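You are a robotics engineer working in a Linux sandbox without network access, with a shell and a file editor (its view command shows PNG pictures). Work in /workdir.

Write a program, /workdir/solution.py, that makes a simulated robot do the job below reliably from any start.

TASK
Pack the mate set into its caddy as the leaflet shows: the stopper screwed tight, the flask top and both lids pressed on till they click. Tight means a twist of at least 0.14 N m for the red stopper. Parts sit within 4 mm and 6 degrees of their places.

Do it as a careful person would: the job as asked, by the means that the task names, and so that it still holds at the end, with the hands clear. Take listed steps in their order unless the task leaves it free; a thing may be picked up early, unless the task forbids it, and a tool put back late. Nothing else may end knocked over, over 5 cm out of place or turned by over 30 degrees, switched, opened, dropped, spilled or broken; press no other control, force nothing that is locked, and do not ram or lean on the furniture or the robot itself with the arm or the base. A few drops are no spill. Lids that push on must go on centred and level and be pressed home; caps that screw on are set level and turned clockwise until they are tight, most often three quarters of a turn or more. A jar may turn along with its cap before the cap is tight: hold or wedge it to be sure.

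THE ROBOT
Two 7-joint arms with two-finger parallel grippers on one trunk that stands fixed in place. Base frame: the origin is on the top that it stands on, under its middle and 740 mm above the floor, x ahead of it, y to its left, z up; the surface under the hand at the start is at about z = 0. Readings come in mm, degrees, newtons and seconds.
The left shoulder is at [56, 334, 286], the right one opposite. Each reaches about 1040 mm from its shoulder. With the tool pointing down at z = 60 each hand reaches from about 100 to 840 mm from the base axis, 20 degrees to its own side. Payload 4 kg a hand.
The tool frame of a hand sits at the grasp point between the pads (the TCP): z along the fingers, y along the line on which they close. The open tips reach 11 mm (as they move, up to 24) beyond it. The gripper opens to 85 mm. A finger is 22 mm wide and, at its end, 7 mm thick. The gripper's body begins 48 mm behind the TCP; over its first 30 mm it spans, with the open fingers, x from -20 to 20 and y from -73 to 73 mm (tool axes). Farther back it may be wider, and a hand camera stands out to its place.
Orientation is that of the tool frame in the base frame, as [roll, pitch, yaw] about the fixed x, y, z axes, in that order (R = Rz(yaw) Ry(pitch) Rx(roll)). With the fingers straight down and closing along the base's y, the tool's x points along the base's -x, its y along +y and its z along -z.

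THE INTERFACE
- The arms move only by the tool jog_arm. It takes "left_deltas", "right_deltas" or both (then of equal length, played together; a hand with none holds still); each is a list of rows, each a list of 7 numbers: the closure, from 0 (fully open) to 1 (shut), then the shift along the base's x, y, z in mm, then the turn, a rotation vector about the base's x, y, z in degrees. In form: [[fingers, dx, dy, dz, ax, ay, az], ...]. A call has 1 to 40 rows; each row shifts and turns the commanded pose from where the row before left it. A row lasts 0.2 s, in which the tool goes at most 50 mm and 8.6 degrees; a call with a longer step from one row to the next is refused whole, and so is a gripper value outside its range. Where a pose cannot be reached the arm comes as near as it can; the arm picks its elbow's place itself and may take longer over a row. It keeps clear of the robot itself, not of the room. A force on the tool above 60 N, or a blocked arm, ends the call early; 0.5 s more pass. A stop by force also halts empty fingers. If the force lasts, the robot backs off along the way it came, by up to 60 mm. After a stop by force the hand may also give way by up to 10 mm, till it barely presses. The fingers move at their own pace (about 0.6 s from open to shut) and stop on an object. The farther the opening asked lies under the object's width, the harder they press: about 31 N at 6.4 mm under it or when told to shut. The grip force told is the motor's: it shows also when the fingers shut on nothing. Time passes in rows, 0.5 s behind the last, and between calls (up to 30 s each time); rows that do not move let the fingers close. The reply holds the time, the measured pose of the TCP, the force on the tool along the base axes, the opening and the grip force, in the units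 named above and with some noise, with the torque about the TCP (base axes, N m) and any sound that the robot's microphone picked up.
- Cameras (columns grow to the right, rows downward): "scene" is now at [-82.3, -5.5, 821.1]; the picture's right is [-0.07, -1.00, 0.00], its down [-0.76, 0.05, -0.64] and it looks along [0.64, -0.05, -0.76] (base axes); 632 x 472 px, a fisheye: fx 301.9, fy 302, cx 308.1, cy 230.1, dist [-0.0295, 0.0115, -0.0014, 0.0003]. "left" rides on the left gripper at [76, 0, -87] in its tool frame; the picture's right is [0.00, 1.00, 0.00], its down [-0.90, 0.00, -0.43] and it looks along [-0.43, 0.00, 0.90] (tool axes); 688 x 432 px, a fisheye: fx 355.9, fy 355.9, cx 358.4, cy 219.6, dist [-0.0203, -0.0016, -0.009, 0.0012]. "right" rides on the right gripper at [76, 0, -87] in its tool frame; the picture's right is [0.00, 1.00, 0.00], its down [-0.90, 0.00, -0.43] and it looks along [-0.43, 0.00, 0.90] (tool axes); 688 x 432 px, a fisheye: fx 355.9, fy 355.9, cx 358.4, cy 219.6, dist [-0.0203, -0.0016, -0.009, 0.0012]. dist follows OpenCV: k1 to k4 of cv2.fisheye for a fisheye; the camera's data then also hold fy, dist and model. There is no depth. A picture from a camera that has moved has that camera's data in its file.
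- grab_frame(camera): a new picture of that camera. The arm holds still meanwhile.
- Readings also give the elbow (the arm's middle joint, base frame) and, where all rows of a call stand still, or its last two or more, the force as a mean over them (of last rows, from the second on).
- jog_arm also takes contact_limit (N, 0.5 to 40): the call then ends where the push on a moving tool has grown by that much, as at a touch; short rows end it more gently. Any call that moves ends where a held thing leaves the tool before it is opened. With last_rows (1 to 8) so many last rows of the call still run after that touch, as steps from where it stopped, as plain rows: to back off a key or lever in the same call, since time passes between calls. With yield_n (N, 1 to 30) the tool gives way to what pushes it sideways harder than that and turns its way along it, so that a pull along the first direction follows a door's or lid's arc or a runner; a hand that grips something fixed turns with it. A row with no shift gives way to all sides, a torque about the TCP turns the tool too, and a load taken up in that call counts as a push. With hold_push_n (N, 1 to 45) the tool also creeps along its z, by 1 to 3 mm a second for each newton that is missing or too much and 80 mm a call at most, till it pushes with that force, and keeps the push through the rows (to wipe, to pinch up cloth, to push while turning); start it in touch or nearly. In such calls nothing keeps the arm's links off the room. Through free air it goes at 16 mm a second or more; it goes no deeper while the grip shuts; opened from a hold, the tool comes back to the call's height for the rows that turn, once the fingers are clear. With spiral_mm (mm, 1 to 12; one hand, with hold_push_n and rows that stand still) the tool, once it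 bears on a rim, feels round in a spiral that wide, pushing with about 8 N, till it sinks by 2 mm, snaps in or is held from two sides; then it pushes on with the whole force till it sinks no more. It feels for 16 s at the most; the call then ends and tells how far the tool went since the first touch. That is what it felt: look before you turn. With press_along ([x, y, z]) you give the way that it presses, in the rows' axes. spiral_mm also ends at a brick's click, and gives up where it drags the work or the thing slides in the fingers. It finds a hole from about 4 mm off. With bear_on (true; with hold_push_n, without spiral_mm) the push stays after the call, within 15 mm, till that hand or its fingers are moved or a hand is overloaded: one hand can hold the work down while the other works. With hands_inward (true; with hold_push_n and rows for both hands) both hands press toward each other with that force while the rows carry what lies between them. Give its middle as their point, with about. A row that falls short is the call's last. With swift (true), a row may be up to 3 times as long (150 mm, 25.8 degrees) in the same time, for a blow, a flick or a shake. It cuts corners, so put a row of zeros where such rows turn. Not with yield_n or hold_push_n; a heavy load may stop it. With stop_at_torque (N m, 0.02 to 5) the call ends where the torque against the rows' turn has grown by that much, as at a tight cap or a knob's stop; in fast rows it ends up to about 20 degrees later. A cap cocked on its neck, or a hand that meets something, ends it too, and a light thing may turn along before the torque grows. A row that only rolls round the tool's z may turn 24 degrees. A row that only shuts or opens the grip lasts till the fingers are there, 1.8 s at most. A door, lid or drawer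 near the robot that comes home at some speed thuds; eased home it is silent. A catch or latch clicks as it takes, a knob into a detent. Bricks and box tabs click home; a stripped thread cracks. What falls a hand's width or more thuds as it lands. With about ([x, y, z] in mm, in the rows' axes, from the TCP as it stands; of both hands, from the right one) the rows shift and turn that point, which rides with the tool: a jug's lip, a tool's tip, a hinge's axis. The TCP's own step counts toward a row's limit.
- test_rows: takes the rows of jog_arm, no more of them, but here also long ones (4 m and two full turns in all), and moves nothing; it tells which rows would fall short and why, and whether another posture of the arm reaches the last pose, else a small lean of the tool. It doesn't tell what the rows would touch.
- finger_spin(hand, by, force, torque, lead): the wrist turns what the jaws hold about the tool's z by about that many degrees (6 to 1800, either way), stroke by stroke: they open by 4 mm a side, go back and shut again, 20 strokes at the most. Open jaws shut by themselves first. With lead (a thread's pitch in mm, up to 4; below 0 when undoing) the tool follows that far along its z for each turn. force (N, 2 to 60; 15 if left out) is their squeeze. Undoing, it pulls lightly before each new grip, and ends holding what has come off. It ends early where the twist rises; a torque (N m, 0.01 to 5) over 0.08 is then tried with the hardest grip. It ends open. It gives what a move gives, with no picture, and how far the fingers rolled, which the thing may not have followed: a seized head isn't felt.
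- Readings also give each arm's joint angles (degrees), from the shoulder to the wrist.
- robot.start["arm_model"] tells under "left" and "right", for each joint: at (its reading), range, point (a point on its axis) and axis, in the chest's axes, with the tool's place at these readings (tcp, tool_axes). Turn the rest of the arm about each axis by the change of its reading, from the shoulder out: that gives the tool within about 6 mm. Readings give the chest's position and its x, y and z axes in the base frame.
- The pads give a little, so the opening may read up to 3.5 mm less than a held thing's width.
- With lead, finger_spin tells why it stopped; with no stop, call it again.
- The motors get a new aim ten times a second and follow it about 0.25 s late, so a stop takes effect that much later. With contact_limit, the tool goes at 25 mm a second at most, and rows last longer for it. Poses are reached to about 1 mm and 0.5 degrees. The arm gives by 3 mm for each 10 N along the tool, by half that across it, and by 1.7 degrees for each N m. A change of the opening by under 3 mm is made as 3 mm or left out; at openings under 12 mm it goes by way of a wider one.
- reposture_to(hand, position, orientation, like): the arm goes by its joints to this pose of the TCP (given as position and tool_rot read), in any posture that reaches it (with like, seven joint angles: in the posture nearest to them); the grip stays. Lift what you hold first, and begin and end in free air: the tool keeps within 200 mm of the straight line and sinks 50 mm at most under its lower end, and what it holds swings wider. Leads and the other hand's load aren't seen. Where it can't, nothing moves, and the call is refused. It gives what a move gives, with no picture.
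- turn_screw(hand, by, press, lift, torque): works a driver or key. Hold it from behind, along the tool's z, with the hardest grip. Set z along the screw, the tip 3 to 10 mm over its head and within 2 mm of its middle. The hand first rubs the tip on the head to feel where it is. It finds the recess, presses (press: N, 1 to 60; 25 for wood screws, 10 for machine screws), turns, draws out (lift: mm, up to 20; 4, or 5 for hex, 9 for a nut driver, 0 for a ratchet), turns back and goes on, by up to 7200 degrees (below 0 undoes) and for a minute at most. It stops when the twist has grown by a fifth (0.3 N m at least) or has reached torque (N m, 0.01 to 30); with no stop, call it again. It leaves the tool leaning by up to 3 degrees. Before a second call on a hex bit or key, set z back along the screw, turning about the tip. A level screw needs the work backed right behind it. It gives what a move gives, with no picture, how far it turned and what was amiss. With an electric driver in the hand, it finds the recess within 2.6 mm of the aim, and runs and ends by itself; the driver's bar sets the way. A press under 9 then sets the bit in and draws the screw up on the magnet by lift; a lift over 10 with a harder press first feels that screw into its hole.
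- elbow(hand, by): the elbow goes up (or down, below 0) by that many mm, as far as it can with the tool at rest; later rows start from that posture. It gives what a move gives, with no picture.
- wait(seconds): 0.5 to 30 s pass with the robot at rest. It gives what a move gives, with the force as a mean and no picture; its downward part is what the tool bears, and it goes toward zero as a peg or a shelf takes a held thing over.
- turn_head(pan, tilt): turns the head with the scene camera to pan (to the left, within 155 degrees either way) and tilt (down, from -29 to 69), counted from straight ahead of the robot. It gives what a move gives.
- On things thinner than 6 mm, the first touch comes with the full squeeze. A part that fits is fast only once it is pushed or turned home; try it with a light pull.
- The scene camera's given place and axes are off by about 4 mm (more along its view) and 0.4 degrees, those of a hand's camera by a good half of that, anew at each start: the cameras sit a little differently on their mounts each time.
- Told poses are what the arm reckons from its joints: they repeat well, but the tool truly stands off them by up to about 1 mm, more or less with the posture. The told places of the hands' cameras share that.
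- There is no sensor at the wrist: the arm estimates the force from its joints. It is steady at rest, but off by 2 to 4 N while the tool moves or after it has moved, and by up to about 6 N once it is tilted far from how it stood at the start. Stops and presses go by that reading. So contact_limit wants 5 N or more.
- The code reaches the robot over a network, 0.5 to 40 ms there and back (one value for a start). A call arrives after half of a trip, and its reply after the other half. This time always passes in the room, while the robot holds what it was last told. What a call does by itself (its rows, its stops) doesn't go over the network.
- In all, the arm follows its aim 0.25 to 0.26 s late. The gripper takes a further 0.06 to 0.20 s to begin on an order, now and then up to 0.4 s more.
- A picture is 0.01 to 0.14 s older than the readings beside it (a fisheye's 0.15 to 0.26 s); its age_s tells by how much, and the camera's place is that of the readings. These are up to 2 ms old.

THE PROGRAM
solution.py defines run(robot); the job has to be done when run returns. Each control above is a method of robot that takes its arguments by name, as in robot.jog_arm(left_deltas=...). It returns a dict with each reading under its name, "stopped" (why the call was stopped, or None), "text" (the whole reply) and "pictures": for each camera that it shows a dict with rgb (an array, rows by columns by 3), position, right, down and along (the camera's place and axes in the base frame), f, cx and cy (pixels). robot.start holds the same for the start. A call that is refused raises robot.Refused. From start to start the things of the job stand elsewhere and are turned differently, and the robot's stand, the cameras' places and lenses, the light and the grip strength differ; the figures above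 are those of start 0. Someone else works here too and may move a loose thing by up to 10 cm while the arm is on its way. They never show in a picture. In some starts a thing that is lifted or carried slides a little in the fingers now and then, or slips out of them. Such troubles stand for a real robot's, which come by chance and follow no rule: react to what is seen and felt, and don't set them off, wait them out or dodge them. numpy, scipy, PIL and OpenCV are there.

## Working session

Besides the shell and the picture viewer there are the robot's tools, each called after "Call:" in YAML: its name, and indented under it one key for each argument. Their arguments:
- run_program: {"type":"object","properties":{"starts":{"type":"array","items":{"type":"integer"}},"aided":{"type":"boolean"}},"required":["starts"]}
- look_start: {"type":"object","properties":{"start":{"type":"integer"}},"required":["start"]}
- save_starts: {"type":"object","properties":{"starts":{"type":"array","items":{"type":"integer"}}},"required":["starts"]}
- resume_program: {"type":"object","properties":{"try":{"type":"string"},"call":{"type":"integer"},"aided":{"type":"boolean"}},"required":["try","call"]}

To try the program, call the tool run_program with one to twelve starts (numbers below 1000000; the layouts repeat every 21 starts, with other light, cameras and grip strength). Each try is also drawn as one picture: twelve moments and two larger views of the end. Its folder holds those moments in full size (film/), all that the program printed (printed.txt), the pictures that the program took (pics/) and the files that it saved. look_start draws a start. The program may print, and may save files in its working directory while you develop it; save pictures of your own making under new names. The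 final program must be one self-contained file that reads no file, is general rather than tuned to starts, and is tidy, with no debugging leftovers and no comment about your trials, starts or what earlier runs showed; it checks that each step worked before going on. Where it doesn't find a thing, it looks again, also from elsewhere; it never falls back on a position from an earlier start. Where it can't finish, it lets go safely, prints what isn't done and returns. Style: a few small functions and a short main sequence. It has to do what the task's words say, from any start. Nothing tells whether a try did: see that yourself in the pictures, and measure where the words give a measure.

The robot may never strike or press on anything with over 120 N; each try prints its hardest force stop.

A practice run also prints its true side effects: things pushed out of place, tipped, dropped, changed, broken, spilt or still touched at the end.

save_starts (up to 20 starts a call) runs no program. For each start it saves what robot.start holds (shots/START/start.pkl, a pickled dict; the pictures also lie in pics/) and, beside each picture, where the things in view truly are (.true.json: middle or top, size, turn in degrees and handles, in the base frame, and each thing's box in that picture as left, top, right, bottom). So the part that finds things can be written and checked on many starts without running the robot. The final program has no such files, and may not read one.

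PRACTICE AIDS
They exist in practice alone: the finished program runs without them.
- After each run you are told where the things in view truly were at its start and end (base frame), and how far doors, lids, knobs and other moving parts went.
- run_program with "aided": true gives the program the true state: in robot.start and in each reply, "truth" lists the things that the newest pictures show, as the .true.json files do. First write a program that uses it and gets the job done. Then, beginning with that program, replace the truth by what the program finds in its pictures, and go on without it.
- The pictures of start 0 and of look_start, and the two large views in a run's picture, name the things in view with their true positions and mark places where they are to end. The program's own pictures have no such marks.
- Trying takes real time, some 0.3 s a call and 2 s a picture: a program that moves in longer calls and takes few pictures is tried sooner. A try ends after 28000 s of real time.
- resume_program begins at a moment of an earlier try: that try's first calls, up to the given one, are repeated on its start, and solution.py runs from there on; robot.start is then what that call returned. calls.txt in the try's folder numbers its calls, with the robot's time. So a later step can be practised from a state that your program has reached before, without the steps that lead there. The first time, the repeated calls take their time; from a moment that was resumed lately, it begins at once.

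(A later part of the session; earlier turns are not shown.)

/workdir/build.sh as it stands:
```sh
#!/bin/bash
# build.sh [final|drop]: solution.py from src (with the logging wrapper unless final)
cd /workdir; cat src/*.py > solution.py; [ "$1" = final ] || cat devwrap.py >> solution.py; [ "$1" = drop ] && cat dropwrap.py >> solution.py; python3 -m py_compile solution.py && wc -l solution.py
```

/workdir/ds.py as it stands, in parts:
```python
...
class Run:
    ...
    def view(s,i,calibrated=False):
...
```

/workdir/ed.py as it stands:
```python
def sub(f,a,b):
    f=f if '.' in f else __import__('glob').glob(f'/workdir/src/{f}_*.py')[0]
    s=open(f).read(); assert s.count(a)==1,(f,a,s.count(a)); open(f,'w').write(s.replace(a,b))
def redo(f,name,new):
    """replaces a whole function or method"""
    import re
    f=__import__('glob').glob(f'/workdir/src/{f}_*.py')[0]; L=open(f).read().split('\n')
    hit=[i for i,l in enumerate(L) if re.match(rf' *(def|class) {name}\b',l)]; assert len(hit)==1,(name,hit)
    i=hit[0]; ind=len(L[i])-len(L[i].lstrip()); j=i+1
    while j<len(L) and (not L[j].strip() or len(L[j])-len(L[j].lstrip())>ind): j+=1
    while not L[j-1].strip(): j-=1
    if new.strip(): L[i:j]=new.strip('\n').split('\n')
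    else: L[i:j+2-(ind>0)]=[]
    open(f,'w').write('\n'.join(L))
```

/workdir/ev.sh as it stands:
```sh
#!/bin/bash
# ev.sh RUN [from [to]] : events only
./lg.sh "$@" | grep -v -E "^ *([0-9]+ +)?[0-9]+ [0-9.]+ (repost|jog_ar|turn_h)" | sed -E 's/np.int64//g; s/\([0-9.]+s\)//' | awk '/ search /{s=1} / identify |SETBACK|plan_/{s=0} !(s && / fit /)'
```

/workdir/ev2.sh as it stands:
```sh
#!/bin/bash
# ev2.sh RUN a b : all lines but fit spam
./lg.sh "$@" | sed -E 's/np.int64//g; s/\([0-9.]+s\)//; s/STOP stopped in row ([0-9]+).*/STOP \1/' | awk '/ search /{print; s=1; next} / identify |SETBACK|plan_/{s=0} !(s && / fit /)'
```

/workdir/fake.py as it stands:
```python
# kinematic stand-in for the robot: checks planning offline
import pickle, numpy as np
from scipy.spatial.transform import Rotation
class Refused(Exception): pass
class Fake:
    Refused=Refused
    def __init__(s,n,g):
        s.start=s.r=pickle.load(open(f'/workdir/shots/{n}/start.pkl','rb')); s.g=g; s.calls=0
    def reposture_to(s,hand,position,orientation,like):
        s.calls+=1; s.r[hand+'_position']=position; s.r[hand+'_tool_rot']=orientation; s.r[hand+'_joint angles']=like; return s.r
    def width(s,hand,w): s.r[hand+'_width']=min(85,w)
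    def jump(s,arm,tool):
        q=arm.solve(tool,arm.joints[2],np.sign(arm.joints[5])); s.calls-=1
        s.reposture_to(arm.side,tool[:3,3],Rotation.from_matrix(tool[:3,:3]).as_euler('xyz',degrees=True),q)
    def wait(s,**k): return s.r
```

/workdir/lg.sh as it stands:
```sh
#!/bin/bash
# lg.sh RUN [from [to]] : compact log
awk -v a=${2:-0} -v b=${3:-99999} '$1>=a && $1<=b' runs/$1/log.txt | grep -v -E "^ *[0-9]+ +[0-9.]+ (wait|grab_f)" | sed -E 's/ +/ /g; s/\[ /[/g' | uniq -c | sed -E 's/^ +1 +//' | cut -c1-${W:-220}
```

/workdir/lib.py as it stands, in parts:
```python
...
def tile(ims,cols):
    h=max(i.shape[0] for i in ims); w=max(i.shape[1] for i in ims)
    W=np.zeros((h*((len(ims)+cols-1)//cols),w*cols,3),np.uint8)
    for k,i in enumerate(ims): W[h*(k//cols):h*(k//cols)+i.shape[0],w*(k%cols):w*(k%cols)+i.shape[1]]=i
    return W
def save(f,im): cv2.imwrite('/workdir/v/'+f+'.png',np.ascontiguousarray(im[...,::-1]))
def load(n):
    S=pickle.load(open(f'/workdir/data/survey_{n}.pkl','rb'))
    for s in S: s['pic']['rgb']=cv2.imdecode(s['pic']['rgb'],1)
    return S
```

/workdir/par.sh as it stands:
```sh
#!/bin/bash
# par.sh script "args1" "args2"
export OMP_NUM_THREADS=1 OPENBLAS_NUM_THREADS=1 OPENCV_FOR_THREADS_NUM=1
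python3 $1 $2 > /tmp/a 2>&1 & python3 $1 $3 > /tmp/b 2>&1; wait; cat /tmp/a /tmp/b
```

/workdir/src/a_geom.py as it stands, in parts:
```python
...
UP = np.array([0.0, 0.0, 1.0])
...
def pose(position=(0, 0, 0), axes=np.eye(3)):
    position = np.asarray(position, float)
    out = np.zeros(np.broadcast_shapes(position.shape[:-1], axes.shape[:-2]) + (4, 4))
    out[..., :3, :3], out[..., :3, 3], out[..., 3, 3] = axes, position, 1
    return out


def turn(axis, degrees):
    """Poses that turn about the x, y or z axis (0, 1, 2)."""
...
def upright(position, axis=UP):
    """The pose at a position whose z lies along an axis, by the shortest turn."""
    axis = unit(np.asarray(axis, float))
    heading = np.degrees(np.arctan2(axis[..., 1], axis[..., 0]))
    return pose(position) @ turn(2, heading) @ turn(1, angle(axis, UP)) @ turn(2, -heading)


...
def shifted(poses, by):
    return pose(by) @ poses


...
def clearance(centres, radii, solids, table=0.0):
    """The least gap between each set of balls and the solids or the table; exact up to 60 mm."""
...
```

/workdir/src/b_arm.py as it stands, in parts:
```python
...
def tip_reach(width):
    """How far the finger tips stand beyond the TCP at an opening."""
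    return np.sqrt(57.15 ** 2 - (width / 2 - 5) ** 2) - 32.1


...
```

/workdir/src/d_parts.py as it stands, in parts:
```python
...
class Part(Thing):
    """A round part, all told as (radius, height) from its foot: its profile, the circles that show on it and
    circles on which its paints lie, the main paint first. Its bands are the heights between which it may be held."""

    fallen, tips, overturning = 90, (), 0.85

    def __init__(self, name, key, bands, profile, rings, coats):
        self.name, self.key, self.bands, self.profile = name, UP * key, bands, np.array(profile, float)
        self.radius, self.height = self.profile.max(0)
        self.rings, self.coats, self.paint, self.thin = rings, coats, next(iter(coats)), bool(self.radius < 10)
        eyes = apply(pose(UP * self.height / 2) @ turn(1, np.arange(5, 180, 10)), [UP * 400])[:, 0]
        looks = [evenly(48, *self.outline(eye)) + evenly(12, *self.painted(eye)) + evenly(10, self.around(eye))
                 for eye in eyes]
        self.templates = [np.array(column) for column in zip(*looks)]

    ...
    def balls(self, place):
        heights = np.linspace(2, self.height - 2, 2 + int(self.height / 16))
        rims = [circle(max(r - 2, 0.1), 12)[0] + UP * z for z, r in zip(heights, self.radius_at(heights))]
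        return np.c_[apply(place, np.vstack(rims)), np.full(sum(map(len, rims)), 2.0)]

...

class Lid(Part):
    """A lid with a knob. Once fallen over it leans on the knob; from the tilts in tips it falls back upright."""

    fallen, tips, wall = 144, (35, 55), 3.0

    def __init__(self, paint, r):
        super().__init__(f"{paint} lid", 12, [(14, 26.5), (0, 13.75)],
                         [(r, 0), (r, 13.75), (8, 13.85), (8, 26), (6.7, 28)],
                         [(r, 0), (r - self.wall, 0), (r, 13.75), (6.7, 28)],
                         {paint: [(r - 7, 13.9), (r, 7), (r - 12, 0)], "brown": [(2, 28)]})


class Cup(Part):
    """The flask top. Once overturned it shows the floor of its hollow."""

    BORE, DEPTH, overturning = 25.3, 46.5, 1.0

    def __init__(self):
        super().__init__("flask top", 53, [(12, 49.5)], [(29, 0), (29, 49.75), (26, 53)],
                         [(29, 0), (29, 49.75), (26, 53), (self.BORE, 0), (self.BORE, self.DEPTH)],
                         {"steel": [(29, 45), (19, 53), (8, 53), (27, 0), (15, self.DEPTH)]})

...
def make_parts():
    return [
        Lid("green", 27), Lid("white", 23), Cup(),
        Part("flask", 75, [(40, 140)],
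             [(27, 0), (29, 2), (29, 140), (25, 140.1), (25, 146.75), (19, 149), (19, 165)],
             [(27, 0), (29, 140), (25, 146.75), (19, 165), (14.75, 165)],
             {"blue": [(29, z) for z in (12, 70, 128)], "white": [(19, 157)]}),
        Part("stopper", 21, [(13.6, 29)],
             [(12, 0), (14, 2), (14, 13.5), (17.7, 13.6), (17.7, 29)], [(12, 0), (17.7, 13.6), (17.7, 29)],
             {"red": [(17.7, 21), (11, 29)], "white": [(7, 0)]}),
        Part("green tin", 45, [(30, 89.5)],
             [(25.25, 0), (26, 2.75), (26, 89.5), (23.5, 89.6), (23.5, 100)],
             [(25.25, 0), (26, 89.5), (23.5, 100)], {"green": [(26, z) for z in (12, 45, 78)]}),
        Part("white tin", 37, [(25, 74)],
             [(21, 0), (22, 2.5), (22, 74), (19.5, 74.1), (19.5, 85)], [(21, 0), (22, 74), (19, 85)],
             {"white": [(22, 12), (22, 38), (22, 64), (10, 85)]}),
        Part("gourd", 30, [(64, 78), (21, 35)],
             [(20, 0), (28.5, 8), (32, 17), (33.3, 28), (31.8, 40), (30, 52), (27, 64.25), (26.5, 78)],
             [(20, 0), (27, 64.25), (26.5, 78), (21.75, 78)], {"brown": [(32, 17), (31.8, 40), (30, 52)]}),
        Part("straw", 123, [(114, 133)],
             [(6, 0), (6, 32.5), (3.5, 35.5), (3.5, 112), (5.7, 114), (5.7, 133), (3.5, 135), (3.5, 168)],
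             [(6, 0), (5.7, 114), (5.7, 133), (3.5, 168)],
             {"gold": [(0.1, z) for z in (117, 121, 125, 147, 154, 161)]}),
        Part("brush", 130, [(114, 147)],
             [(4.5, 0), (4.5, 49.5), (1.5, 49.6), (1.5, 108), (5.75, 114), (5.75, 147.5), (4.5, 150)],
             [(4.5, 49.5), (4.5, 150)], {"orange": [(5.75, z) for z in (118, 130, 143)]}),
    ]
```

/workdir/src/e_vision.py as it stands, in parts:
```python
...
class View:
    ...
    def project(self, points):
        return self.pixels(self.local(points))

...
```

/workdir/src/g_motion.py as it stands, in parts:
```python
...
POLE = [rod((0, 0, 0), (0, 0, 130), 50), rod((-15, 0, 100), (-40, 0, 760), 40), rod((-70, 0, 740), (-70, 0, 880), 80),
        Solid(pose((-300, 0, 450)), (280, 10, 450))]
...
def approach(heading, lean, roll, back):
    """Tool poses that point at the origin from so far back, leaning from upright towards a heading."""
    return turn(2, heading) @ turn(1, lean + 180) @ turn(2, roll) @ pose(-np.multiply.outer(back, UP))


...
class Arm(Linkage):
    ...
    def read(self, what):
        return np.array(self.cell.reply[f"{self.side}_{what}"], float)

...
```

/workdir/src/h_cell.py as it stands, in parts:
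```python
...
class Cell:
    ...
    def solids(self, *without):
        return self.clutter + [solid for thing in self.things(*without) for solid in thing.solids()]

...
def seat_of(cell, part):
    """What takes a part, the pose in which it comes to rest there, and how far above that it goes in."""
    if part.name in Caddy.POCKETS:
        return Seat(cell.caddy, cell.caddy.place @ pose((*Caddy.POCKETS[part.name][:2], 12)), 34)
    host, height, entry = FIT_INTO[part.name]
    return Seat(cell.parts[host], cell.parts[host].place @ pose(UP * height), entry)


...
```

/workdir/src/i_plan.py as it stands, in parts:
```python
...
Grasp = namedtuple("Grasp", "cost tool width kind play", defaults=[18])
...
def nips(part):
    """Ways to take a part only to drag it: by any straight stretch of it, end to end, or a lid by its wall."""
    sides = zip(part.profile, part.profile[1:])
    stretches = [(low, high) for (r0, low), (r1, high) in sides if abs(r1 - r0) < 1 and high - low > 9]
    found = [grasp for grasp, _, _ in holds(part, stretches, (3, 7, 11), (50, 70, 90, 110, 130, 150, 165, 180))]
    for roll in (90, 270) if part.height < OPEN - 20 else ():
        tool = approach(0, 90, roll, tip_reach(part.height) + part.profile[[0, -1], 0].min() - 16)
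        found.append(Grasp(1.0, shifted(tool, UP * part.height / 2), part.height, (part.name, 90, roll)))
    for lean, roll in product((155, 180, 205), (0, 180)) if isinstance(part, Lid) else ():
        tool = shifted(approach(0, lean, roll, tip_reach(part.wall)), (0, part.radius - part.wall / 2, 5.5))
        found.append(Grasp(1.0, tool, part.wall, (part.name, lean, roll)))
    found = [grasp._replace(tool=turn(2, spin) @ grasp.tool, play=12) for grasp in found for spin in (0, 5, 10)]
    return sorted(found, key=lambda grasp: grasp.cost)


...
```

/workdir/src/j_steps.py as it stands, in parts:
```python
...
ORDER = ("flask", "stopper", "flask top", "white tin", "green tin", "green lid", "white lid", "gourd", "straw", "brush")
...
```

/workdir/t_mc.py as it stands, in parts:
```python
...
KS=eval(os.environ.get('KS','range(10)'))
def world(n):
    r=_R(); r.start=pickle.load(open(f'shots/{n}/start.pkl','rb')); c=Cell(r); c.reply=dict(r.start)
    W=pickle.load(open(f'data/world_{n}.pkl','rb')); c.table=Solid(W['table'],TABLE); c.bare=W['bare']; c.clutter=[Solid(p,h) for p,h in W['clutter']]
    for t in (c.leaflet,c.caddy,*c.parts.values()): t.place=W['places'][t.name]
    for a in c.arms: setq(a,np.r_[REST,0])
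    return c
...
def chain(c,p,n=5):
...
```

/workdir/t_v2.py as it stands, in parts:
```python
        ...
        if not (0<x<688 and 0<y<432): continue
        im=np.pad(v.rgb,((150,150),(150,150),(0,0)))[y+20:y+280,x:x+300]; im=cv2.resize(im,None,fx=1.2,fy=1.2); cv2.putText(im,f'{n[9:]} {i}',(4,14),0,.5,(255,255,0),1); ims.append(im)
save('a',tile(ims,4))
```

```bash
cd /workdir && cat > /tmp/crops.py <<'EOF'
exec(open('/workdir/bench.py').read())
ims=[]
for n,name,a,b,spot in eval(sys.argv[1]):
    R=Run(n)
    for i in [k for k in R.pics if a<=k<=b][:4]:
        v=R.view(i); x,y=v.project(np.array(spot,float)).astype(int)
        if not (0<x<688 and 0<y<432): continue
        im=np.pad(v.rgb,((150,150),(150,150),(0,0)))[y+20:y+280,x:x+300].copy(); cv2.putText(im,f'{n[9:]} {i}',(4,14),0,.5,(255,255,0),1); ims.append(im)
save('a',tile(ims,4))
EOF
cp /tmp/crops.py t_crops.py; for r in 142 143 145 148; do echo == $r; W=170 ./ev.sh 036_start$r | grep -E "SETBACK|DROP|plan_move|identify|search" | awk '/DROPPING/{n=0} {n++; if(n<9) print}' | tail -22 | head -24; done
```

```text
== 142
40 84.1 search caddy v9 [0.61, 0.42, 0.34, 0.34] [495.9 79.2 23. ] T0 err[-0.1 0.2 0. ] t0 
40 84.1 search stopper v9 [0.66, 0.59, 0.41] [418.7 -129.8 19.5] T3 err[0.7 -2.8 -3.5] t0 
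40 84.1 search green lid v9 [0.67, 0.48, 0.37, 0.35] [817.9 313.5 18.9] T1 err[0.9 0.5 -3.1] t0 
40 84.1 search flask v9 [0.59, 0.35, 0.34, 0.33] [200.2 -103.5 88.8] T7 err[6.2 -8.5 -2.2] t0 
40 84.1 search green tin v9 [0.6, 0.43, 0.42, 0.42] [643.6 238.9 51.4] T1 err[0.6 -1.1 1.4] t0 
40 84.1 search gourd v9 [0.58, 0.42, 0.42, 0.39] [356.6 -53.5 44.2] T4 err[-2.4 -3.5 -2.8] t0 
107 241.6 DROPPING flask seat [419.1 157. 198.7]
110 246.4 SETBACK the flask slipped out of the fingers
125 271.9 search flask v3 [0.5, 0.46, 0.4, 0.38] [417.9 157.1 95.5] T2 err[-2.1 0.1 0.5] t0 
125 271.9 plan_move flask right (0, 0) h126 cost 1.9 
138 299.1 plan_move stopper left (0, 0) h40 cost 2.3 
149 322.9 search stopper v2 [0.67, 0.42, 0.4, 0.32] [416.8 -125.5 21.2] T8 err[-1.2 1.5 -1.8] t0 
149 322.9 identify stopper [417.9 -126.1 21.3] T2 err[-0.1 0.9 -1.7] t0 share 0.83 like 0.68 
149 322.9 plan_move stopper left (0, 0) h38 cost 2.2 
162 341.5 DROPPING stopper seat [419.5 156.3 270.8]
165 346.1 SETBACK the stopper slipped out of the fingers
177 364.0 search stopper v3 [0.5, 0.48, 0.41, 0.41] [470.7 108.5 47. ] T23 err[-13.3 -2.5 17. ] t93 
177 364.0 plan_move stopper left (37, 180) h42 cost 4.0 
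187 394.8 search stopper v2 [0.4, 0.35, 0.35, 0.33] [480.4 111.2 55.2] T78 err[-3.6 0.2 25.2] t93 
187 394.8 SETBACK the stopper isn't where it was
196 411.0 search stopper v2 [0.57, 0.47, 0.46, 0.43] [483.7 113.1 50.7] T91 err[-0.3 2.1 20.7] t93 
202 418.7 search stopper v4 [0.6, 0.6, 0.55, 0.47] [484.6 112.8 37. ] T21 err[0.6 1.8 7. ] t93 
== 143
382 788.3 search white lid v2 [0.53, 0.43, 0.39, 0.39] [505.3 152.4 102.4] T9 err[2.3 0.4 0.4] t0 
388 799.4 search white lid v3 [0.61, 0.44, 0.42, 0.41] [505.3 152.4 102.4] T9 err[2.3 0.4 0.4] t0 
388 799.4 plan_move white lid left (0, 0) h44 cost 2.9 
405 830.0 plan_move gourd left (0, 0) h83 cost 2.5 
413 845.9 search gourd v2 [0.54, 0.37, 0.36, 0.33] [756.7 197.1 45.2] T1 err[-1.3 -0.9 -1.8] t0 
413 845.9 identify gourd [757.2 197.2 47.5] T1 err[-0.8 -0.8 0.5] t0 share 0.66 like 0.56 
426 867.0 DROPPING gourd seat [469.6 83.4 185.8]
429 871.7 SETBACK the gourd slipped out of the fingers
444 901.9 search gourd v3 [0.51, 0.45, 0.42, 0.41] [473.5 84.6 52.4] T4 err[0.5 -0.4 1.4] t0 
444 901.9 plan_move gourd left (0, 0) h83 cost 2.5 
453 917.2 plan_move straw left (0, 0) h134 cost 0.8 
463 934.8 search straw v2 [0.58, 0.34, 0.28, 0.27] [256.7 109.1 92.3] T1 err[-1.3 1.1 0.3] t0 
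463 934.8 identify straw [256.8 107.7 92.3] T0 err[-1.2 -0.3 0.3] t0 share 0.69 like 0.57 
463 934.8 plan_move straw left (0, 0) h134 cost 0.8 
475 954.3 DROPPING straw seat [457.8 195.9 202.2]
478 959.0 SETBACK the straw slipped out of the fingers
486 968.3 search straw v2 [0.3, 0.28, 0.28, 0.27] [247.5 117.9 8. ] T91 err[-343.5 -46.1 -26. ] t111 
489 972.7 search straw v3 [0.31, 0.29, 0.27, 0.26] [247.7 119. 8.8] T92 err[-343.3 -45. -25.2] t111 
511 1006.2 search brush v9 [0.68, 0.43, 0.42, 0.4] [201.3 117.5 83.9] T3 err[0.3 0.5 0.9] t3 
511 1006.2 search straw v9 [0.31, 0.3, 0.3, 0.29] [701.5 395.6 8.9] T93 err[110.5 231.6 -25.1] t111 
515 1015.2 search brush v10 [0.68, 0.42, 0.39, 0.38] [201.3 117.5 83.9] T3 err[0.3 0.5 0.9] t3 
515 1015.2 search straw v10 [0.3, 0.3, 0.3, 0.3] [254. 121.3 13.6] T95 err[-337. -42.7 -20.4] t111 
== 145
239 575.9 search flask top v3 [0.69, 0.68, 0.49, 0.48] [602. 120.6 35.2] T4 err[-164. -165.4 -48.8] t0 
239 575.9 plan_move flask top left (0, 0) h40 cost 0.5 
247 589.7 search flask top v2 [0.5, 0.49, 0.38, 0.35] [601.9 119.7 31.5] T5 err[-164.1 -166.3 -52.5] t0 
247 589.7 identify flask top [602.6 120.7 27.1] T180 err[-163.4 -165.3 -56.9] t0 share 0.72 like 0.52 
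247 589.7 plan_move flask top left (180, 0) h17 cost 0.4 DRAW 
260 647.6 plan_move flask top left (125, 0) h11 cost 4.3 SPARE [681. 242. 29.] T90 
358 844.9 DROPPING white tin seat [529.3 224.5 145.2]
361 849.7 SETBACK the white tin slipped out of the fingers
372 870.5 search white tin v2 [0.68, 0.62] [527.7 219.6 59.1] T10 err[0.7 -7.4 4.1] t0 
375 874.9 search white tin v3 [0.67, 0.63, 0.55, 0.53] [529.2 215.3 58. ] T17 err[2.2 -11.7 3. ] t0 
375 874.9 plan_move white tin left (0, 0) h69 cost 1.0 
383 888.7 plan_move green tin left (25, 180) h70 cost 1.2 
393 906.1 search green tin v2 [0.44, 0.3, 0.3, 0.29] [376.8 284.4 56. ] T12 err[-2.2 5.4 6. ] t0 
393 906.1 identify green tin [380. 278.9 50.9] T0 err[1. -0.1 0.9] t0 share 0.72 like 0.47 
558 1181.6 DROPPING straw way [460. 139. 305.4]
561 1186.2 SETBACK the straw slipped out of the fingers
573 1212.0 search straw v2 [0.4, 0.35, 0.33, 0.3] [364.6 109.3 11.7] T96 err[-1.4 -7.7 5.7] t90 
576 1215.8 search straw v3 [0.43, 0.32, 0.32, 0.31] [365.2 113.8 9.7] T89 err[-0.8 -3.2 3.7] t90 
603 1267.5 search brush v9 [0.67, 0.41, 0.41, 0.4] [209.9 78.9 83.3] T2 err[0.9 -0.1 0.3] t3 
603 1267.5 search straw v9 [0.42, 0.32, 0.32, 0.31] [364.1 111.1 9.2] T92 err[-1.9 -5.9 3.2] t90 
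603 1267.5 plan_move straw left (75, 180) h125 cost 10.0 
616 1322.5 search straw v2 [0.41, 0.3, 0.3, 0.28] [365.3 114.9 7.2] T92 err[-0.7 -2.1 1.2] t90 
== 148
120 262.3 search flask v2 [0.65, 0.57, 0.41, 0.36] [431.8 -453.1 37.6] T93 err[1.8 -1.1 0.6] t90 
123 265.8 search flask v3 [0.7, 0.61, 0.39, 0.38] [431.8 -453.1 37.6] T93 err[1.8 -1.1 0.6] t90 
123 265.8 plan_move flask right (75, 180) h113 cost 5.6 
133 299.8 search flask v2 [0.62, 0.54, 0.37, 0.33] [429.7 -452.4 37.5] T91 err[-0.3 -0.4 0.5] t90 
133 299.8 identify flask [430.3 -451.9 36.6] T90 err[0.3 0.1 -0.4] t90 share 0.91 like 0.63 
133 299.8 plan_move flask left (62, 180) h105 cost 5.1 
336 737.4 DROPPING green tin seat [524.8 -154.5 170. ]
339 742.2 SETBACK the green tin slipped out of the fingers
354 765.5 search green tin v3 [0.55, 0.5, 0.44, 0.41] [528.6 -165.8 79.4] T10 err[0.6 -4.8 -2.6] t15 
354 765.5 plan_move green tin right (12, 180) h72 cost 0.8 
364 783.7 search green tin v2 [0.56, 0.43, 0.36, 0.34] [526.3 -157.6 79.9] T21 err[-1.7 3.4 -2.1] t15 
364 783.7 identify green tin [528.6 -161.5 82.2] T15 err[0.6 -0.5 0.2] t15 share 0.83 like 0.51 
364 783.7 plan_move green tin right (12, 180) h72 cost 0.8 
387 817.7 plan_move green lid left (12, 0) h42 cost 2.4 
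455 933.1 DROPPING white lid seat [571.1 -199.8 182.2]
458 937.7 SETBACK the white lid slipped out of the fingers
467 953.0 search white lid v2 [0.49, 0.46, 0.43, 0.38] [603.7 -263. 50.1] T26 err[10.7 5. 23.1] t139 
473 970.5 search white lid v3 [0.5, 0.5, 0.47, 0.36] [603.7 -263. 50.1] T26 err[10.7 5. 23.1] t139 
473 970.5 plan_move white lid right (25, 180) h43 cost 3.8 
481 993.3 search white lid v2 [0.45, 0.41, 0.37, 0.37] [602.5 -262.7 48. ] T19 err[9.5 5.3 21. ] t139 
481 993.3 SETBACK the white lid isn't where it was
491 1010.3 search white lid v2 [0.52, 0.51, 0.48, 0.36] [601.7 -263.3 40.7] T139 err[8.7 4.7 13.7] t139 
```

```bash
cd /workdir && python3 t_crops.py "[('036_start150','',470,490,(505,-222,26)),('036_start143','',478,520,(591,164,34)),('036_start145','',605,630,(364,119,6)),('036_start142','',178,210,(484,111,30)),('036_start148','',474,495,(593,-268,27))]"; W=200 ./ev2.sh 036_start145 616 660 | head -50
```

```text
616 1322.5 search straw v2 [0.41, 0.3, 0.3, 0.28] [365.3 114.9 7.2] T92 err[-0.7 -2.1 1.2] t90 
616 1322.5 SETBACK the straw isn't where it was
617 1325.9 jog_ar recover>find_again>find_again>fingers l p[372.2 111.5 162.9] F[0.6 -2.2 -0.4] w85.0
618 1327.1 jog_ar recover>find_again>find_again>fingers r p[226. -615.3 372.6] F[-0.7 0.3 0.8] w85.0
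619 1329.1 repost _travel>travel>_hop>hop l p[355.5 124.2 340.5] F[0.8 -0.9 1.1] w85.0 q[36 5 0 95 2 77 -37]
622 1332.3 repost _travel>travel>_hop>hop l p[447.4 199.1 321.6] F[0.2 -1.1 -0.7] w85.0 q[7 22 0 80 -15 91 -50]
625 1336.4 repost _travel>travel>_hop>hop l p[426.9 151.1 294.7] F[1. -1.6 -0.4] w85.0 q[23 25 -1 79 -4 90 -9]
626 1339.2 repost _travel>travel>_hop>hop l p[409.1 100.5 279.8] F[0.2 -2.2 -0.4] w85.0 q[38 27 -2 78 8 90 33]
627 1342.1 repost _travel>travel>_hop>hop l p[389.1 38. 276.4] F[-0.1 0.2 -1.1] w85.0 q[55 30 0 78 19 89 76]
628 1344.9 repost _travel>travel>_hop>hop l p[353.9 -37.7 283.7] F[-0.8 0. -0.7] w85.0 q[71 32 0 77 31 88 118]
630 1345.9 search straw v3 [0.43, 0.31, 0.29, 0.28] [365.3 114.4 9.2] T95 err[-0.7 -2.6 3.2] t90 
631 1349.6 repost _travel>travel>_hop>hop l p[381.3 77.5 246.4] F[-0.1 -1.4 1. ] w85.0 q[50 33 -2 80 17 92 67]
632 1352.9 repost _travel>travel>_hop>hop l p[376.8 158.9 230.4] F[0.2 0. -0.3] w85.0 q[30 34 0 82 3 94 16]
633 1356.1 repost _travel>travel>_hop>hop l p[373. 209.5 210.9] F[1.9 -1.2 0.1] w85.0 q[10 37 1 87 -12 94 -34]
634 1359.4 repost _travel>travel>_hop>hop l p[389.6 250.7 209.4] F[1. -2.6 -1. ] w85.0 q[-10 39 0 91 -26 94 -86]
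636 1360.4 search straw v4 [0.41, 0.31, 0.31, 0.29] [365.8 114.6 12.1] T92 err[-0.2 -2.4 6.1] t90 
637 1363.5 repost _travel>travel>_hop>hop l p[564.1 260.4 220.8] F[-0.2 -1.3 -0.4] w85.0 q[-4 41 0 68 -20 86 -51]
638 1365.9 repost _travel>travel>_hop>hop l p[729.2 234.8 321.7] F[1.1 1. 0.2] w85.0 q[1 42 -2 46 -13 78 -16]
641 1369.7 repost _travel>travel>_hop>hop l p[732.2 175.2 298.4] F[0.3 0.9 -1.1] w85.0 q[10 42 -3 49 -1 72 19]
642 1372.2 repost _travel>travel>_hop>hop l p[730.2 107.3 284.5] F[0.3 -1. 0.1] w85.0 q[20 43 -3 51 9 66 56]
643 1374.7 repost _travel>travel>_hop>hop l p[720.3 30.7 281. ] F[0.1 0.6 -0.9] w85.0 q[29 43 -2 53 18 61 93]
644 1377.3 repost _travel>travel>_hop>hop l p[698. -56.5 284.7] F[-1.6 -0.2 -0.7] w85.0 q[40 44 0 55 27 56 130]
647 1381.4 repost _travel>travel>_hop>hop l p[588.5 -45.8 245.7] F[0.6 -1.4 0.9] w85.0 q[42 40 1 62 13 65 88]
648 1384.3 repost _travel>travel>_hop>hop l p[465.9 -37.4 231.2] F[0.9 -0.4 0.3] w85.0 q[42 36 -1 70 2 75 44]
649 1387.1 repost _travel>travel>_hop>hop l p[342.7 -30.4 244.3] F[0. -1.3 0.3] w85.0 q[44 32 -1 76 -11 84 1]
650 1390.0 repost _travel>travel>_hop>hop l p[225.5 -19.5 284. ] F[0.8 -2.3 -0.8] w85.0 q[45 28 -1 84 -24 93 -41]
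653 1393.8 repost _travel>travel>_hop>hop l p[560.1 25.9 268. ] F[0.5 1.1 0.1] w85.0 q[18 40 0 61 -27 82 -80]
654 1397.2 repost _travel>travel>_hop>hop l p[822.4 320.8 284.8] F[0.9 -0.3 -0.7] w85.0 q[-10 52 1 39 -31 70 -119]
657 1402.6 repost _travel>travel>_hop>hop l p[227. 615.5 372.5] F[-0.4 0.6 0.5] w85.0 q[-54 -5 5 100 0 75 -120]
658 1405.9 repost _travel>travel>_hop>hop r p[311.8 -319.3 339.9] F[0. 0.9 0.2] w85.0 q[-1 -6 0 106 -2 82 -104]
```

View /workdir/v/a.png

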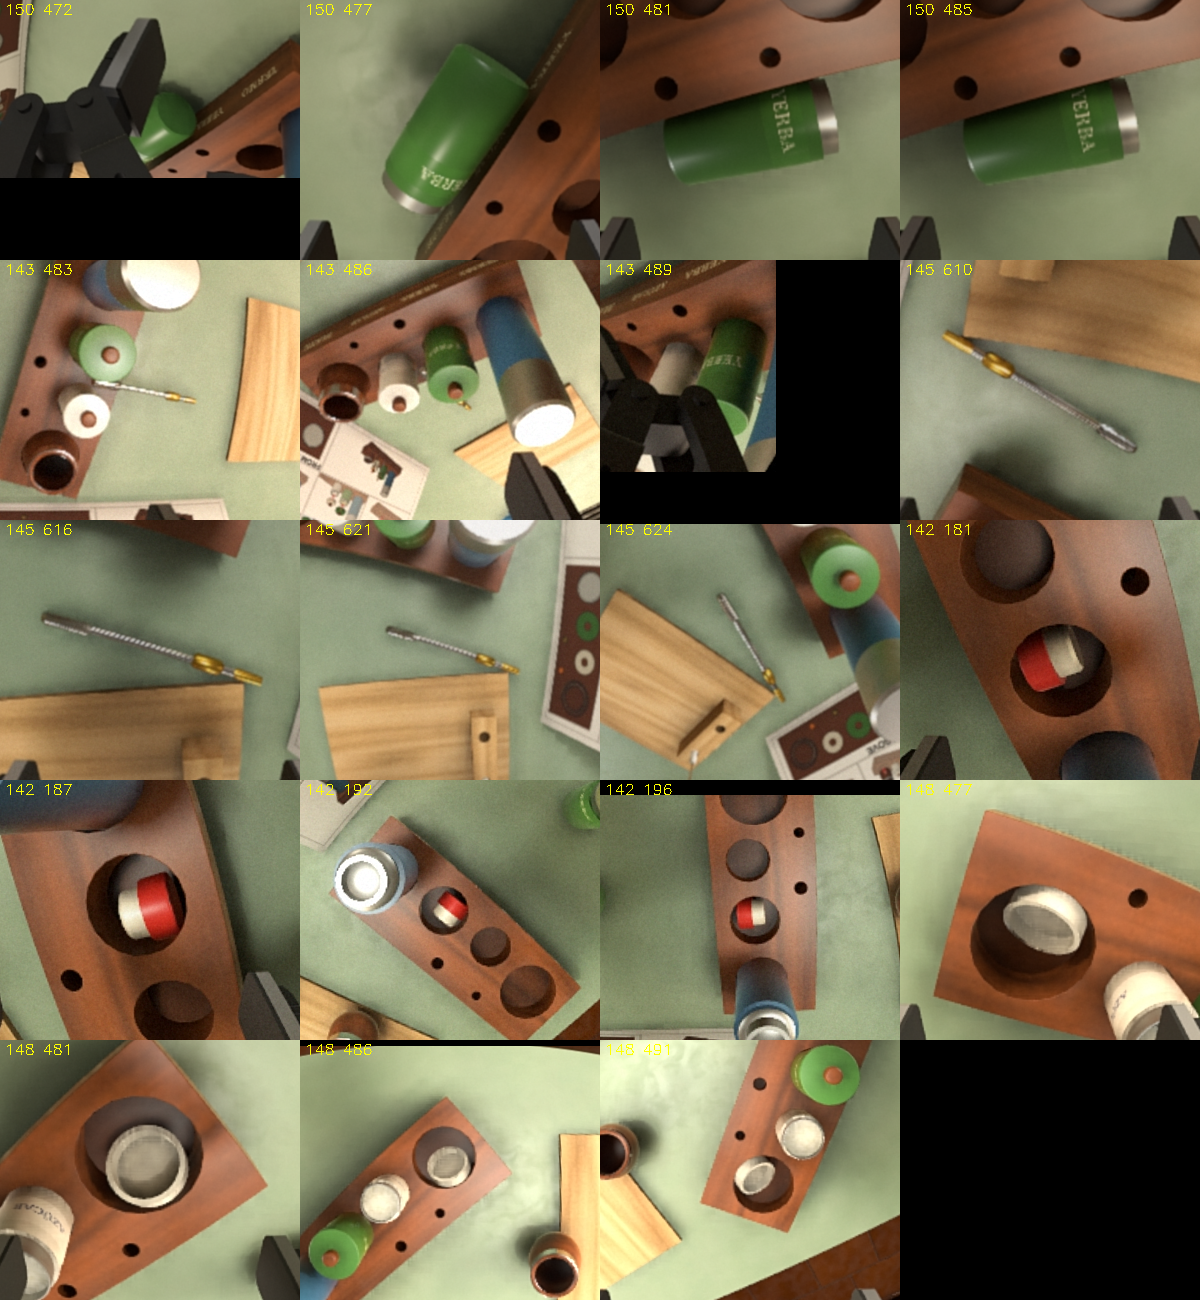

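```bash
cd /workdir && W=190 ./ev2.sh 036_start145 660 2000 | grep -E "plan_move|SETBACK|identify|STOP|reach_for>slide" | head -50; python3 - <<'EOF'
import json,glob
f=sorted(glob.glob('/workdir/shots/0/pics/*scene*.true.json'))[0]
for t in json.load(open(f)) if isinstance(json.load(open(f)),list) else json.load(open(f)).get('things',[]): print({k:v for k,v in t.items() if k!='box'})
EOF
```

```text
663 1411.4 plan_move straw left (37, 0) h141 cost 3.5 
675 1456.5 identify straw [366.4 116. 5.7] T90 err[0.4 -1. -0.3] t90 share 0.68 like 0.38 
685 1473.7 identify straw [366.4 116.4 7.2] T90 err[0.4 -0.6 1.2] t90 share 0.61 like 0.38 
685 1473.7 plan_move straw left (75, 0) h128 cost 4.4 
693 1493.2 jog_ar move>pick>reach_for>slide l p[350.8 62.5 74.6] F[-0.8 -0.6 0.3] w29.7
694 1496.0 jog_ar move>pick>reach_for>slide l p[354.3 73.2 32.7] F[0. -0.4 1.8] w29.7 STOP 8
694 1496.0 SETBACK the hand met something on its way to the straw
696 1499.2 plan_move straw left (75, 0) h128 cost 4.4 
706 1519.4 identify straw [366.3 116.5 6.8] T89 err[0.3 -0.5 0.8] t90 share 0.60 like 0.38 
706 1519.4 plan_move straw left (75, 0) h128 cost 4.4 
713 1539.0 jog_ar move>pick>reach_for>slide l p[344.3 64.6 74.9] F[1. 0.6 -1.2] w29.7
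714 1541.7 jog_ar move>pick>reach_for>slide l p[350.7 72.6 34.4] F[1.5 -1. 2.6] w29.7 STOP 8
714 1541.7 SETBACK the hand met something on its way to the straw
716 1544.8 plan_move straw left (75, 0) h125 cost 5.5 
725 1565.3 identify straw [366.7 116.2 6.2] T89 err[0.7 -0.8 0.2] t90 share 0.68 like 0.36 
725 1565.3 plan_move straw left (75, 0) h128 cost 4.4 
733 1587.1 jog_ar move>pick>reach_for>slide l p[344.8 64. 74.8] F[-0.3 0.1 -0.6] w29.7
734 1589.9 jog_ar move>pick>reach_for>slide l p[351. 73.6 34.4] F[-0.9 -0.6 1.1] w29.7 STOP 8
734 1589.9 SETBACK the hand met something on its way to the straw
736 1593.1 plan_move straw right (75, 0) h132 cost 4.7 
748 1621.4 identify straw [366.1 116.5 5.9] T89 err[0.1 -0.5 -0.1] t90 share 0.71 like 0.45 
748 1621.4 plan_move straw right (75, 0) h135 cost 5.1 
754 1638.9 jog_ar move>pick>reach_for>slide r p[342.2 57.4 74.8] F[-0.2 1.2 0.6] w29.7
755 1641.6 jog_ar move>pick>reach_for>slide r p[347.2 67.6 34.5] F[0.3 1.4 0.3] w29.7 STOP 8
755 1641.6 SETBACK the hand met something on its way to the straw
757 1644.8 plan_move straw right (75, 0) h135 cost 5.1 
766 1667.2 identify straw [365.9 116.6 7.3] T90 err[-0.1 -0.4 1.3] t90 share 0.68 like 0.41 
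766 1667.2 plan_move straw right (75, 0) h133 cost 6.4 
774 1690.5 jog_ar move>pick>reach_for>slide r p[339.1 61.2 78.8] F[-0.9 1.4 1.2] w29.7
775 1693.4 jog_ar move>pick>reach_for>slide r p[346.9 71.2 35.5] F[-1. 1.1 3.1] w29.7 STOP 8
776 1695.1 SETBACK the straw isn't where it was
824 1786.8 plan_move straw right (25, 0) h136 cost 1.5 
834 1808.3 identify straw [363.2 118.7 6. ] T89 err[0.2 -0.3 -0. ] t90 share 0.77 like 0.39 
842 1820.5 identify straw [363. 118.4 6.8] T90 err[-0. -0.6 0.8] t90 share 0.72 like 0.46 
842 1820.5 plan_move straw right (62, 180) h134 cost 9.3 
848 1857.5 jog_ar move>pick>reach_for>slide r p[340.1 49.4 71.5] F[-2.4 0.7 0.8] w29.7
849 1860.3 jog_ar move>pick>reach_for>slide r p[349.6 71.1 34.2] F[-2.3 0.2 11.7] w30.1
849 1860.3 SETBACK the hand met something on its way to the straw
{'name': 'mate caddy', 'centre': [537.0, 64.0, 23.0], 'size': [296.0, 110.0, 46.0], 'yaw': -70.0, 'tilt': 0, 'foot_top_z': [0.0, 46.0]}
{'name': 'blue flask', 'centre': [185.0, -81.0, 91.0], 'size': [58.0, 58.0, 165.0], 'yaw': -81.0, 'tilt': 0, 'foot_top_z': [8.0, 173.0]}
{'name': 'green yerba tin', 'centre': [733.0, 330.0, 58.0], 'size': [52.0, 52.0, 100.0], 'yaw': 45.0, 'tilt': 0, 'foot_top_z': [8.0, 108.0]}
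{'name': 'white sugar tin', 'centre': [824.0, 487.0, 22.0], 'size': [44.0, 44.0, 85.0], 'yaw': -47.0, 'tilt': 90, 'foot_top_z': [-3.0, 47.0]}
{'name': 'small gourd', 'centre': [350.0, -20.0, 47.0], 'size': [67.0, 67.0, 78.0], 'yaw': -38.0, 'tilt': 0, 'foot_top_z': [8.0, 86.0]}
{'name': 'metal straw', 'centre': [654.0, 378.0, 92.0], 'size': [12.0, 12.0, 168.0], 'yaw': 45.0, 'tilt': 0, 'foot_top_z': [8.0, 176.0]}
{'name': 'straw brush', 'centre': [696.0, 417.0, 83.0], 'size': [12.0, 12.0, 150.0], 'yaw': 45.0, 'tilt': 3, 'foot_top_z': [8.0, 158.0]}
{'name': 'red stopper', 'centre': [394.0, -231.0, 18.0], 'size': [36.0, 36.0, 29.0], 'yaw': 47.0, 'tilt': 93, 'foot_top_z': [-7.0, 43.0]}
{'name': 'flask top', 'centre': [414.0, -82.0, 35.0], 'size': [58.0, 58.0, 53.0], 'yaw': -56.0, 'tilt': 0, 'foot_top_z': [8.0, 61.0]}
{'name': 'green tin lid', 'centre': [863.0, 337.0, 22.0], 'size': [54.0, 54.0, 28.0], 'yaw': 170.0, 'tilt': 0, 'foot_top_z': [8.0, 36.0]}
{'name': 'white tin lid', 'centre': [663.0, 174.0, 14.0], 'size': [46.0, 46.0, 28.0], 'yaw': 131.0, 'tilt': 0, 'foot_top_z': [0.0, 28.0]}
{'name': 'flask board', 'centre': [316.0, -90.0, 4.0], 'size': [200.0, 240.0, 8.0], 'yaw': 42.0, 'tilt': 0, 'foot_top_z': [0.0, 8.0]}
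{'name': 'mate set leaflet', 'centre': [342.0, 342.0, 133.0], 'size': [420.0, 193.0, 265.0], 'yaw': 54.0, 'tilt': 0, 'foot_top_z': [0.0, 265.0]}
```

```bash
cd /workdir && python3 - <<'EOF'
exec(open('ed.py').read())
sub('d','''    fallen, tips, overturning = 90, (), 0.85

    def __init__(self, name, key, bands''','''    fallen, tips, overturning, pinches = 90, (), 0.85, ()

    def __init__(self, name, key, bands''')
sub('d','''    circles on which its paints lie, the main paint first. Its bands are the heights between which it may be held."""''',
'''    circles on which its paints lie, the main paint first. Its bands are the heights between which it may be held,
    its pinches the headings, leans and rolls from which its wall may be taken at its rim."""''')
redo('d','Lid','''
class Lid(Part):
    """A lid with a knob. Once fallen over it leans on the knob; from the tilts in tips it falls back upright."""

    fallen, tips, wall, pinches = 144, (35, 55), 3.0, list(product([0], (155, 180, 205), (0, 180)))

    def __init__(self, paint, r):
        super().__init__(f"{paint} lid", 12, [(14, 26.5), (0, 13.75)],
                         [(r, 0), (r, 13.75), (8, 13.85), (8, 26), (6.7, 28)],
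                         [(r, 0), (r - self.wall, 0), (r, 13.75), (6.7, 28)],
                         {paint: [(r - 7, 13.9), (r, 7), (r - 12, 0)], "brown": [(2, 28)]})
        self.rim = (0, r - self.wall / 2, 5.5)


class Tin(Part):
    wall, pinches = 6.0, list(product([90], (20, 30, 42), (90, 270)))

    @property
    def rim(self):
        return 0, self.profile[-1, 0] - 4, self.height - 7.5
''')
sub('d','''        Part("green tin", 45, [(30, 89.5)],
             [(25.25, 0), (26, 2.75), (26, 89.5), (23.5, 89.6), (23.5, 100)],
             [(25.25, 0), (26, 89.5), (23.5, 100)], {"green": [(26, z) for z in (12, 45, 78)]}),
        Part("white tin", 37, [(25, 74)],
             [(21, 0), (22, 2.5), (22, 74), (19.5, 74.1), (19.5, 85)], [(21, 0), (22, 74), (19, 85)],
             {"white": [(22, 12), (22, 38), (22, 64), (10, 85)]}),''','''        Tin("green tin", 45, [(30, 89.5)],
            [(25.25, 0), (26, 2.75), (26, 89.5), (23.5, 89.6), (23.5, 100)],
            [(25.25, 0), (26, 89.5), (23.5, 100)], {"green": [(26, z) for z in (12, 45, 78)]}),
        Tin("white tin", 37, [(25, 74)],
            [(21, 0), (22, 2.5), (22, 74), (19.5, 74.1), (19.5, 85)], [(21, 0), (22, 74), (19, 85)],
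            {"white": [(22, 12), (22, 38), (22, 64), (10, 85)]}),''')
sub('i','''    for lean, roll in product((155, 180, 205), (0, 180)) if isinstance(part, Lid) else ():
        tool = shifted(approach(0, lean, roll, tip_reach(part.wall)), (0, part.radius - part.wall / 2, 5.5))
        found.append(Grasp(1.0, tool, part.wall, (part.name, lean, roll)))''','''    for heading, lean, roll in part.pinches:
        tool = shifted(approach(heading, lean, roll, tip_reach(part.wall)), part.rim)
        found.append(Grasp(part.wall - 2, tool, part.wall, (part.name, lean, roll)))''')
sub('i','or a lid by its wall."""','or by its rim."""')
EOF
./build.sh; cat > t_flush.py <<'EOF'
exec(open('t_mc.py').read().split("if __name__=='__main__':\n    good")[0])
good=n=0
for seed in range(*map(int,sys.argv[1:4])):
    d=np.random.default_rng(seed); c=world(int(d.integers(20))); k=int(d.choice(KS)); p=c.parts[ORDER[k]]; home=p.middle
    for name in ORDER[:k]: q=c.parts[name]; q.place=seat_of(c,q).place; q.packed=True
    for _ in range(50):
        x=d.uniform(-140,140); s=d.choice([-1,1]); f=d.choice([-90,90])
        pl=c.caddy.place@pose((x,s*(55+p.radius+0.5),p.radius))@turn(1,f)@pose(-UP*p.height/2); b=p.balls(pl)
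        if clearance(b[None,:,:3],b[:,3],c.solids(p,c.caddy)+POLE,-100)[0]>0: break
    p.place=pl; m=p.middle; ax=pl[:3,2]; t0=time.process_time()
    ok,o=chain(c,p); good+=ok; n+=1
    print('ok  ' if ok else 'FAIL',seed,p.name,m[:2].round(),'mouth',ax[:2].round(1),f'x{x:.0f} s{s}',*o,f'{time.process_time()-t0:.0f}s',flush=True)
print(good,'of',n)
EOF
KS="[3,4]" ./par.sh t_flush.py "0 24 2" "1 24 2"
```

```text
1976 solution.py
ok   0 green tin [437. 270.] mouth [0.3 1. ] x-64 s-1 l42D100 l37 26s
ok   2 white tin [405.  58.] mouth [ 0.8 -0.7] x-56 s-1 r42D100 r62 31s
ok   4 green tin [528. 209.] mouth [-1. -0.] x3 s1 r42D40 l75S l25 35s
FAIL 6 green tin [592. 178.] mouth [ 1. -0.] x-44 s1 21s
FAIL 8 white tin [451. 213.] mouth [-1. -0.] x81 s1 24s
ok   10 green tin [552. -79.] mouth [-0.9 -0.4] x-82 s1 l42D100 l50 30s
ok   12 white tin [468. -47.] mouth [-0.3  0.9] x125 s-1 r42D100 r50 25s
ok   14 green tin [ 524. -150.] mouth [-0.2 -1. ] x-39 s-1 r42D100 r50 26s
ok   16 green tin [687. 214.] mouth [0. 1.] x-19 s1 l30D40 l42D70 l37 42s
ok   18 white tin [553. 104.] mouth [0.3 1. ] x61 s1 l42D100 l50 25s
ok   20 white tin [574. 173.] mouth [0.3 1. ] x-11 s1 l42D70 l50 24s
FAIL 22 white tin [553. -75.] mouth [0.9 0.4] x-84 s1 23s
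9 of 12
ok   1 green tin [394. 216.] mouth [0.9 0.5] x126 s-1 l90D70 l37 27s
ok   3 white tin [392.  69.] mouth [ 0.8 -0.7] x-74 s-1 r42D100 r62 31s
ok   5 green tin [563. -42.] mouth [ 0.7 -0.7] x86 s-1 r42D100 r25 21s
FAIL 7 green tin [582. 262.] mouth [0.7 0.8] x111 s1 24s
ok   9 green tin [613. 340.] mouth [-1.  0.] x-60 s-1 r42D40 l50S l25 29s
FAIL 11 white tin [572. 297.] mouth [ 0.8 -0.6] x-0 s1 23s
ok   13 green tin [390. 113.] mouth [-0.3 -1. ] x99 s-1 l42D40 l62S r25 34s
ok   15 green tin [690. 138.] mouth [-0.7 -0.8] x88 s-1 r42D100 r50S l25 28s
ok   17 green tin [626. 372.] mouth [-1. -0.] x-95 s-1 r42D40 l50D100 l75S l25 46s
ok   19 white tin [511.   8.] mouth [-0.3  1. ] x119 s-1 l42D70 r50 24s
ok   21 green tin [ 530. -208.] mouth [-0.3 -0.9] x30 s-1 r42D100 r37 24s
ok   23 green tin [472.  -2.] mouth [-0.4  0.9] x40 s-1 r42D40 l88T90 r50 34s
10 of 12
```

```bash
cd /workdir; cat mkreplay.py; W=160 ./ev.sh 036_start150 440 482 | tail -12; sed -n '466,474p' runs/036_start150/calls.txt
```

```text
# mkreplay.py RUN first last closure : solution.py that replays calls with another closure in place of 1
import pickle,sys
s,C=pickle.load(open(f'/workdir/runs/{sys.argv[1]}/calls.pkl','rb')); a,b,cl=int(sys.argv[2]),int(sys.argv[3]),float(sys.argv[4]); L=[]
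for n,k,r in C[a-1:b]:
    k={x:([[cl if row[0]==1 else row[0],*row[1:]] for row in v] if x.endswith('deltas') else v) for x,v in k.items()}; L.append((n,k))
open('/workdir/solution.py','w').write(f'''
def run(robot):
    for n,k in {L!r}+[('wait',dict(seconds=3)),('grab_frame',dict(camera='scene'))]:
        r=getattr(robot,n)(**k); print(n,r.get('clock'),[r.get(s+'_'+w) for s in('left','right') for w in('width','grasp_force')],r.get('stopped'),r.get('heard'))
''')
462 985.0 search brush v10 [0.63, 0.42, 0.4, 0.4] [449.6 134.2 83.4] T2 err[1.6 -1.8 0.4] t4 
462 985.0 search straw v10 [0.61, 0.37, 0.36, 0.34] [444.8 78.9 91.8] T1 err[-0.2 -0.1 -0.2] t0 
462 985.0 plan_move white tin right (0, 0) h69 cost 1.0 
472 1010.2 search white tin v2 [0.29, 0.29, 0.29, 0.28] [483. 65.5 29.8] T94 err[209. -409.5 747.8] t90 
472 1010.2 SETBACK the white tin isn't where it was
472 1010.2 SKIPPED white tin
472 1010.2 plan_move green tin NONE 
481 1049.4 search green tin v2 [0.59, 0.49, 0.33, 0.33] [504.7 -223.4 25.8] T89 err[-0.3 -1.4 -0.2] t90 
481 1049.4 identify green tin [505. -222.9 25.5] T90 err[-0. -0.9 -0.5] t90 share 0.89 like 0.60 
481 1049.4 plan_move green tin NONE 
481 1049.4 SETBACK no grasp brings the green tin to its place
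481 1049.4 plan_move green tin NONE 
466 1000.0 s reposture_to
467 1001.0 s wait
468 1001.0 s grab_frame
469 1005.1 s reposture_to
470 1009.1 s reposture_to
471 1010.2 s wait
472 1010.2 s grab_frame
473 1036.4 s jog_arm
474 1037.9 s reposture_to
```

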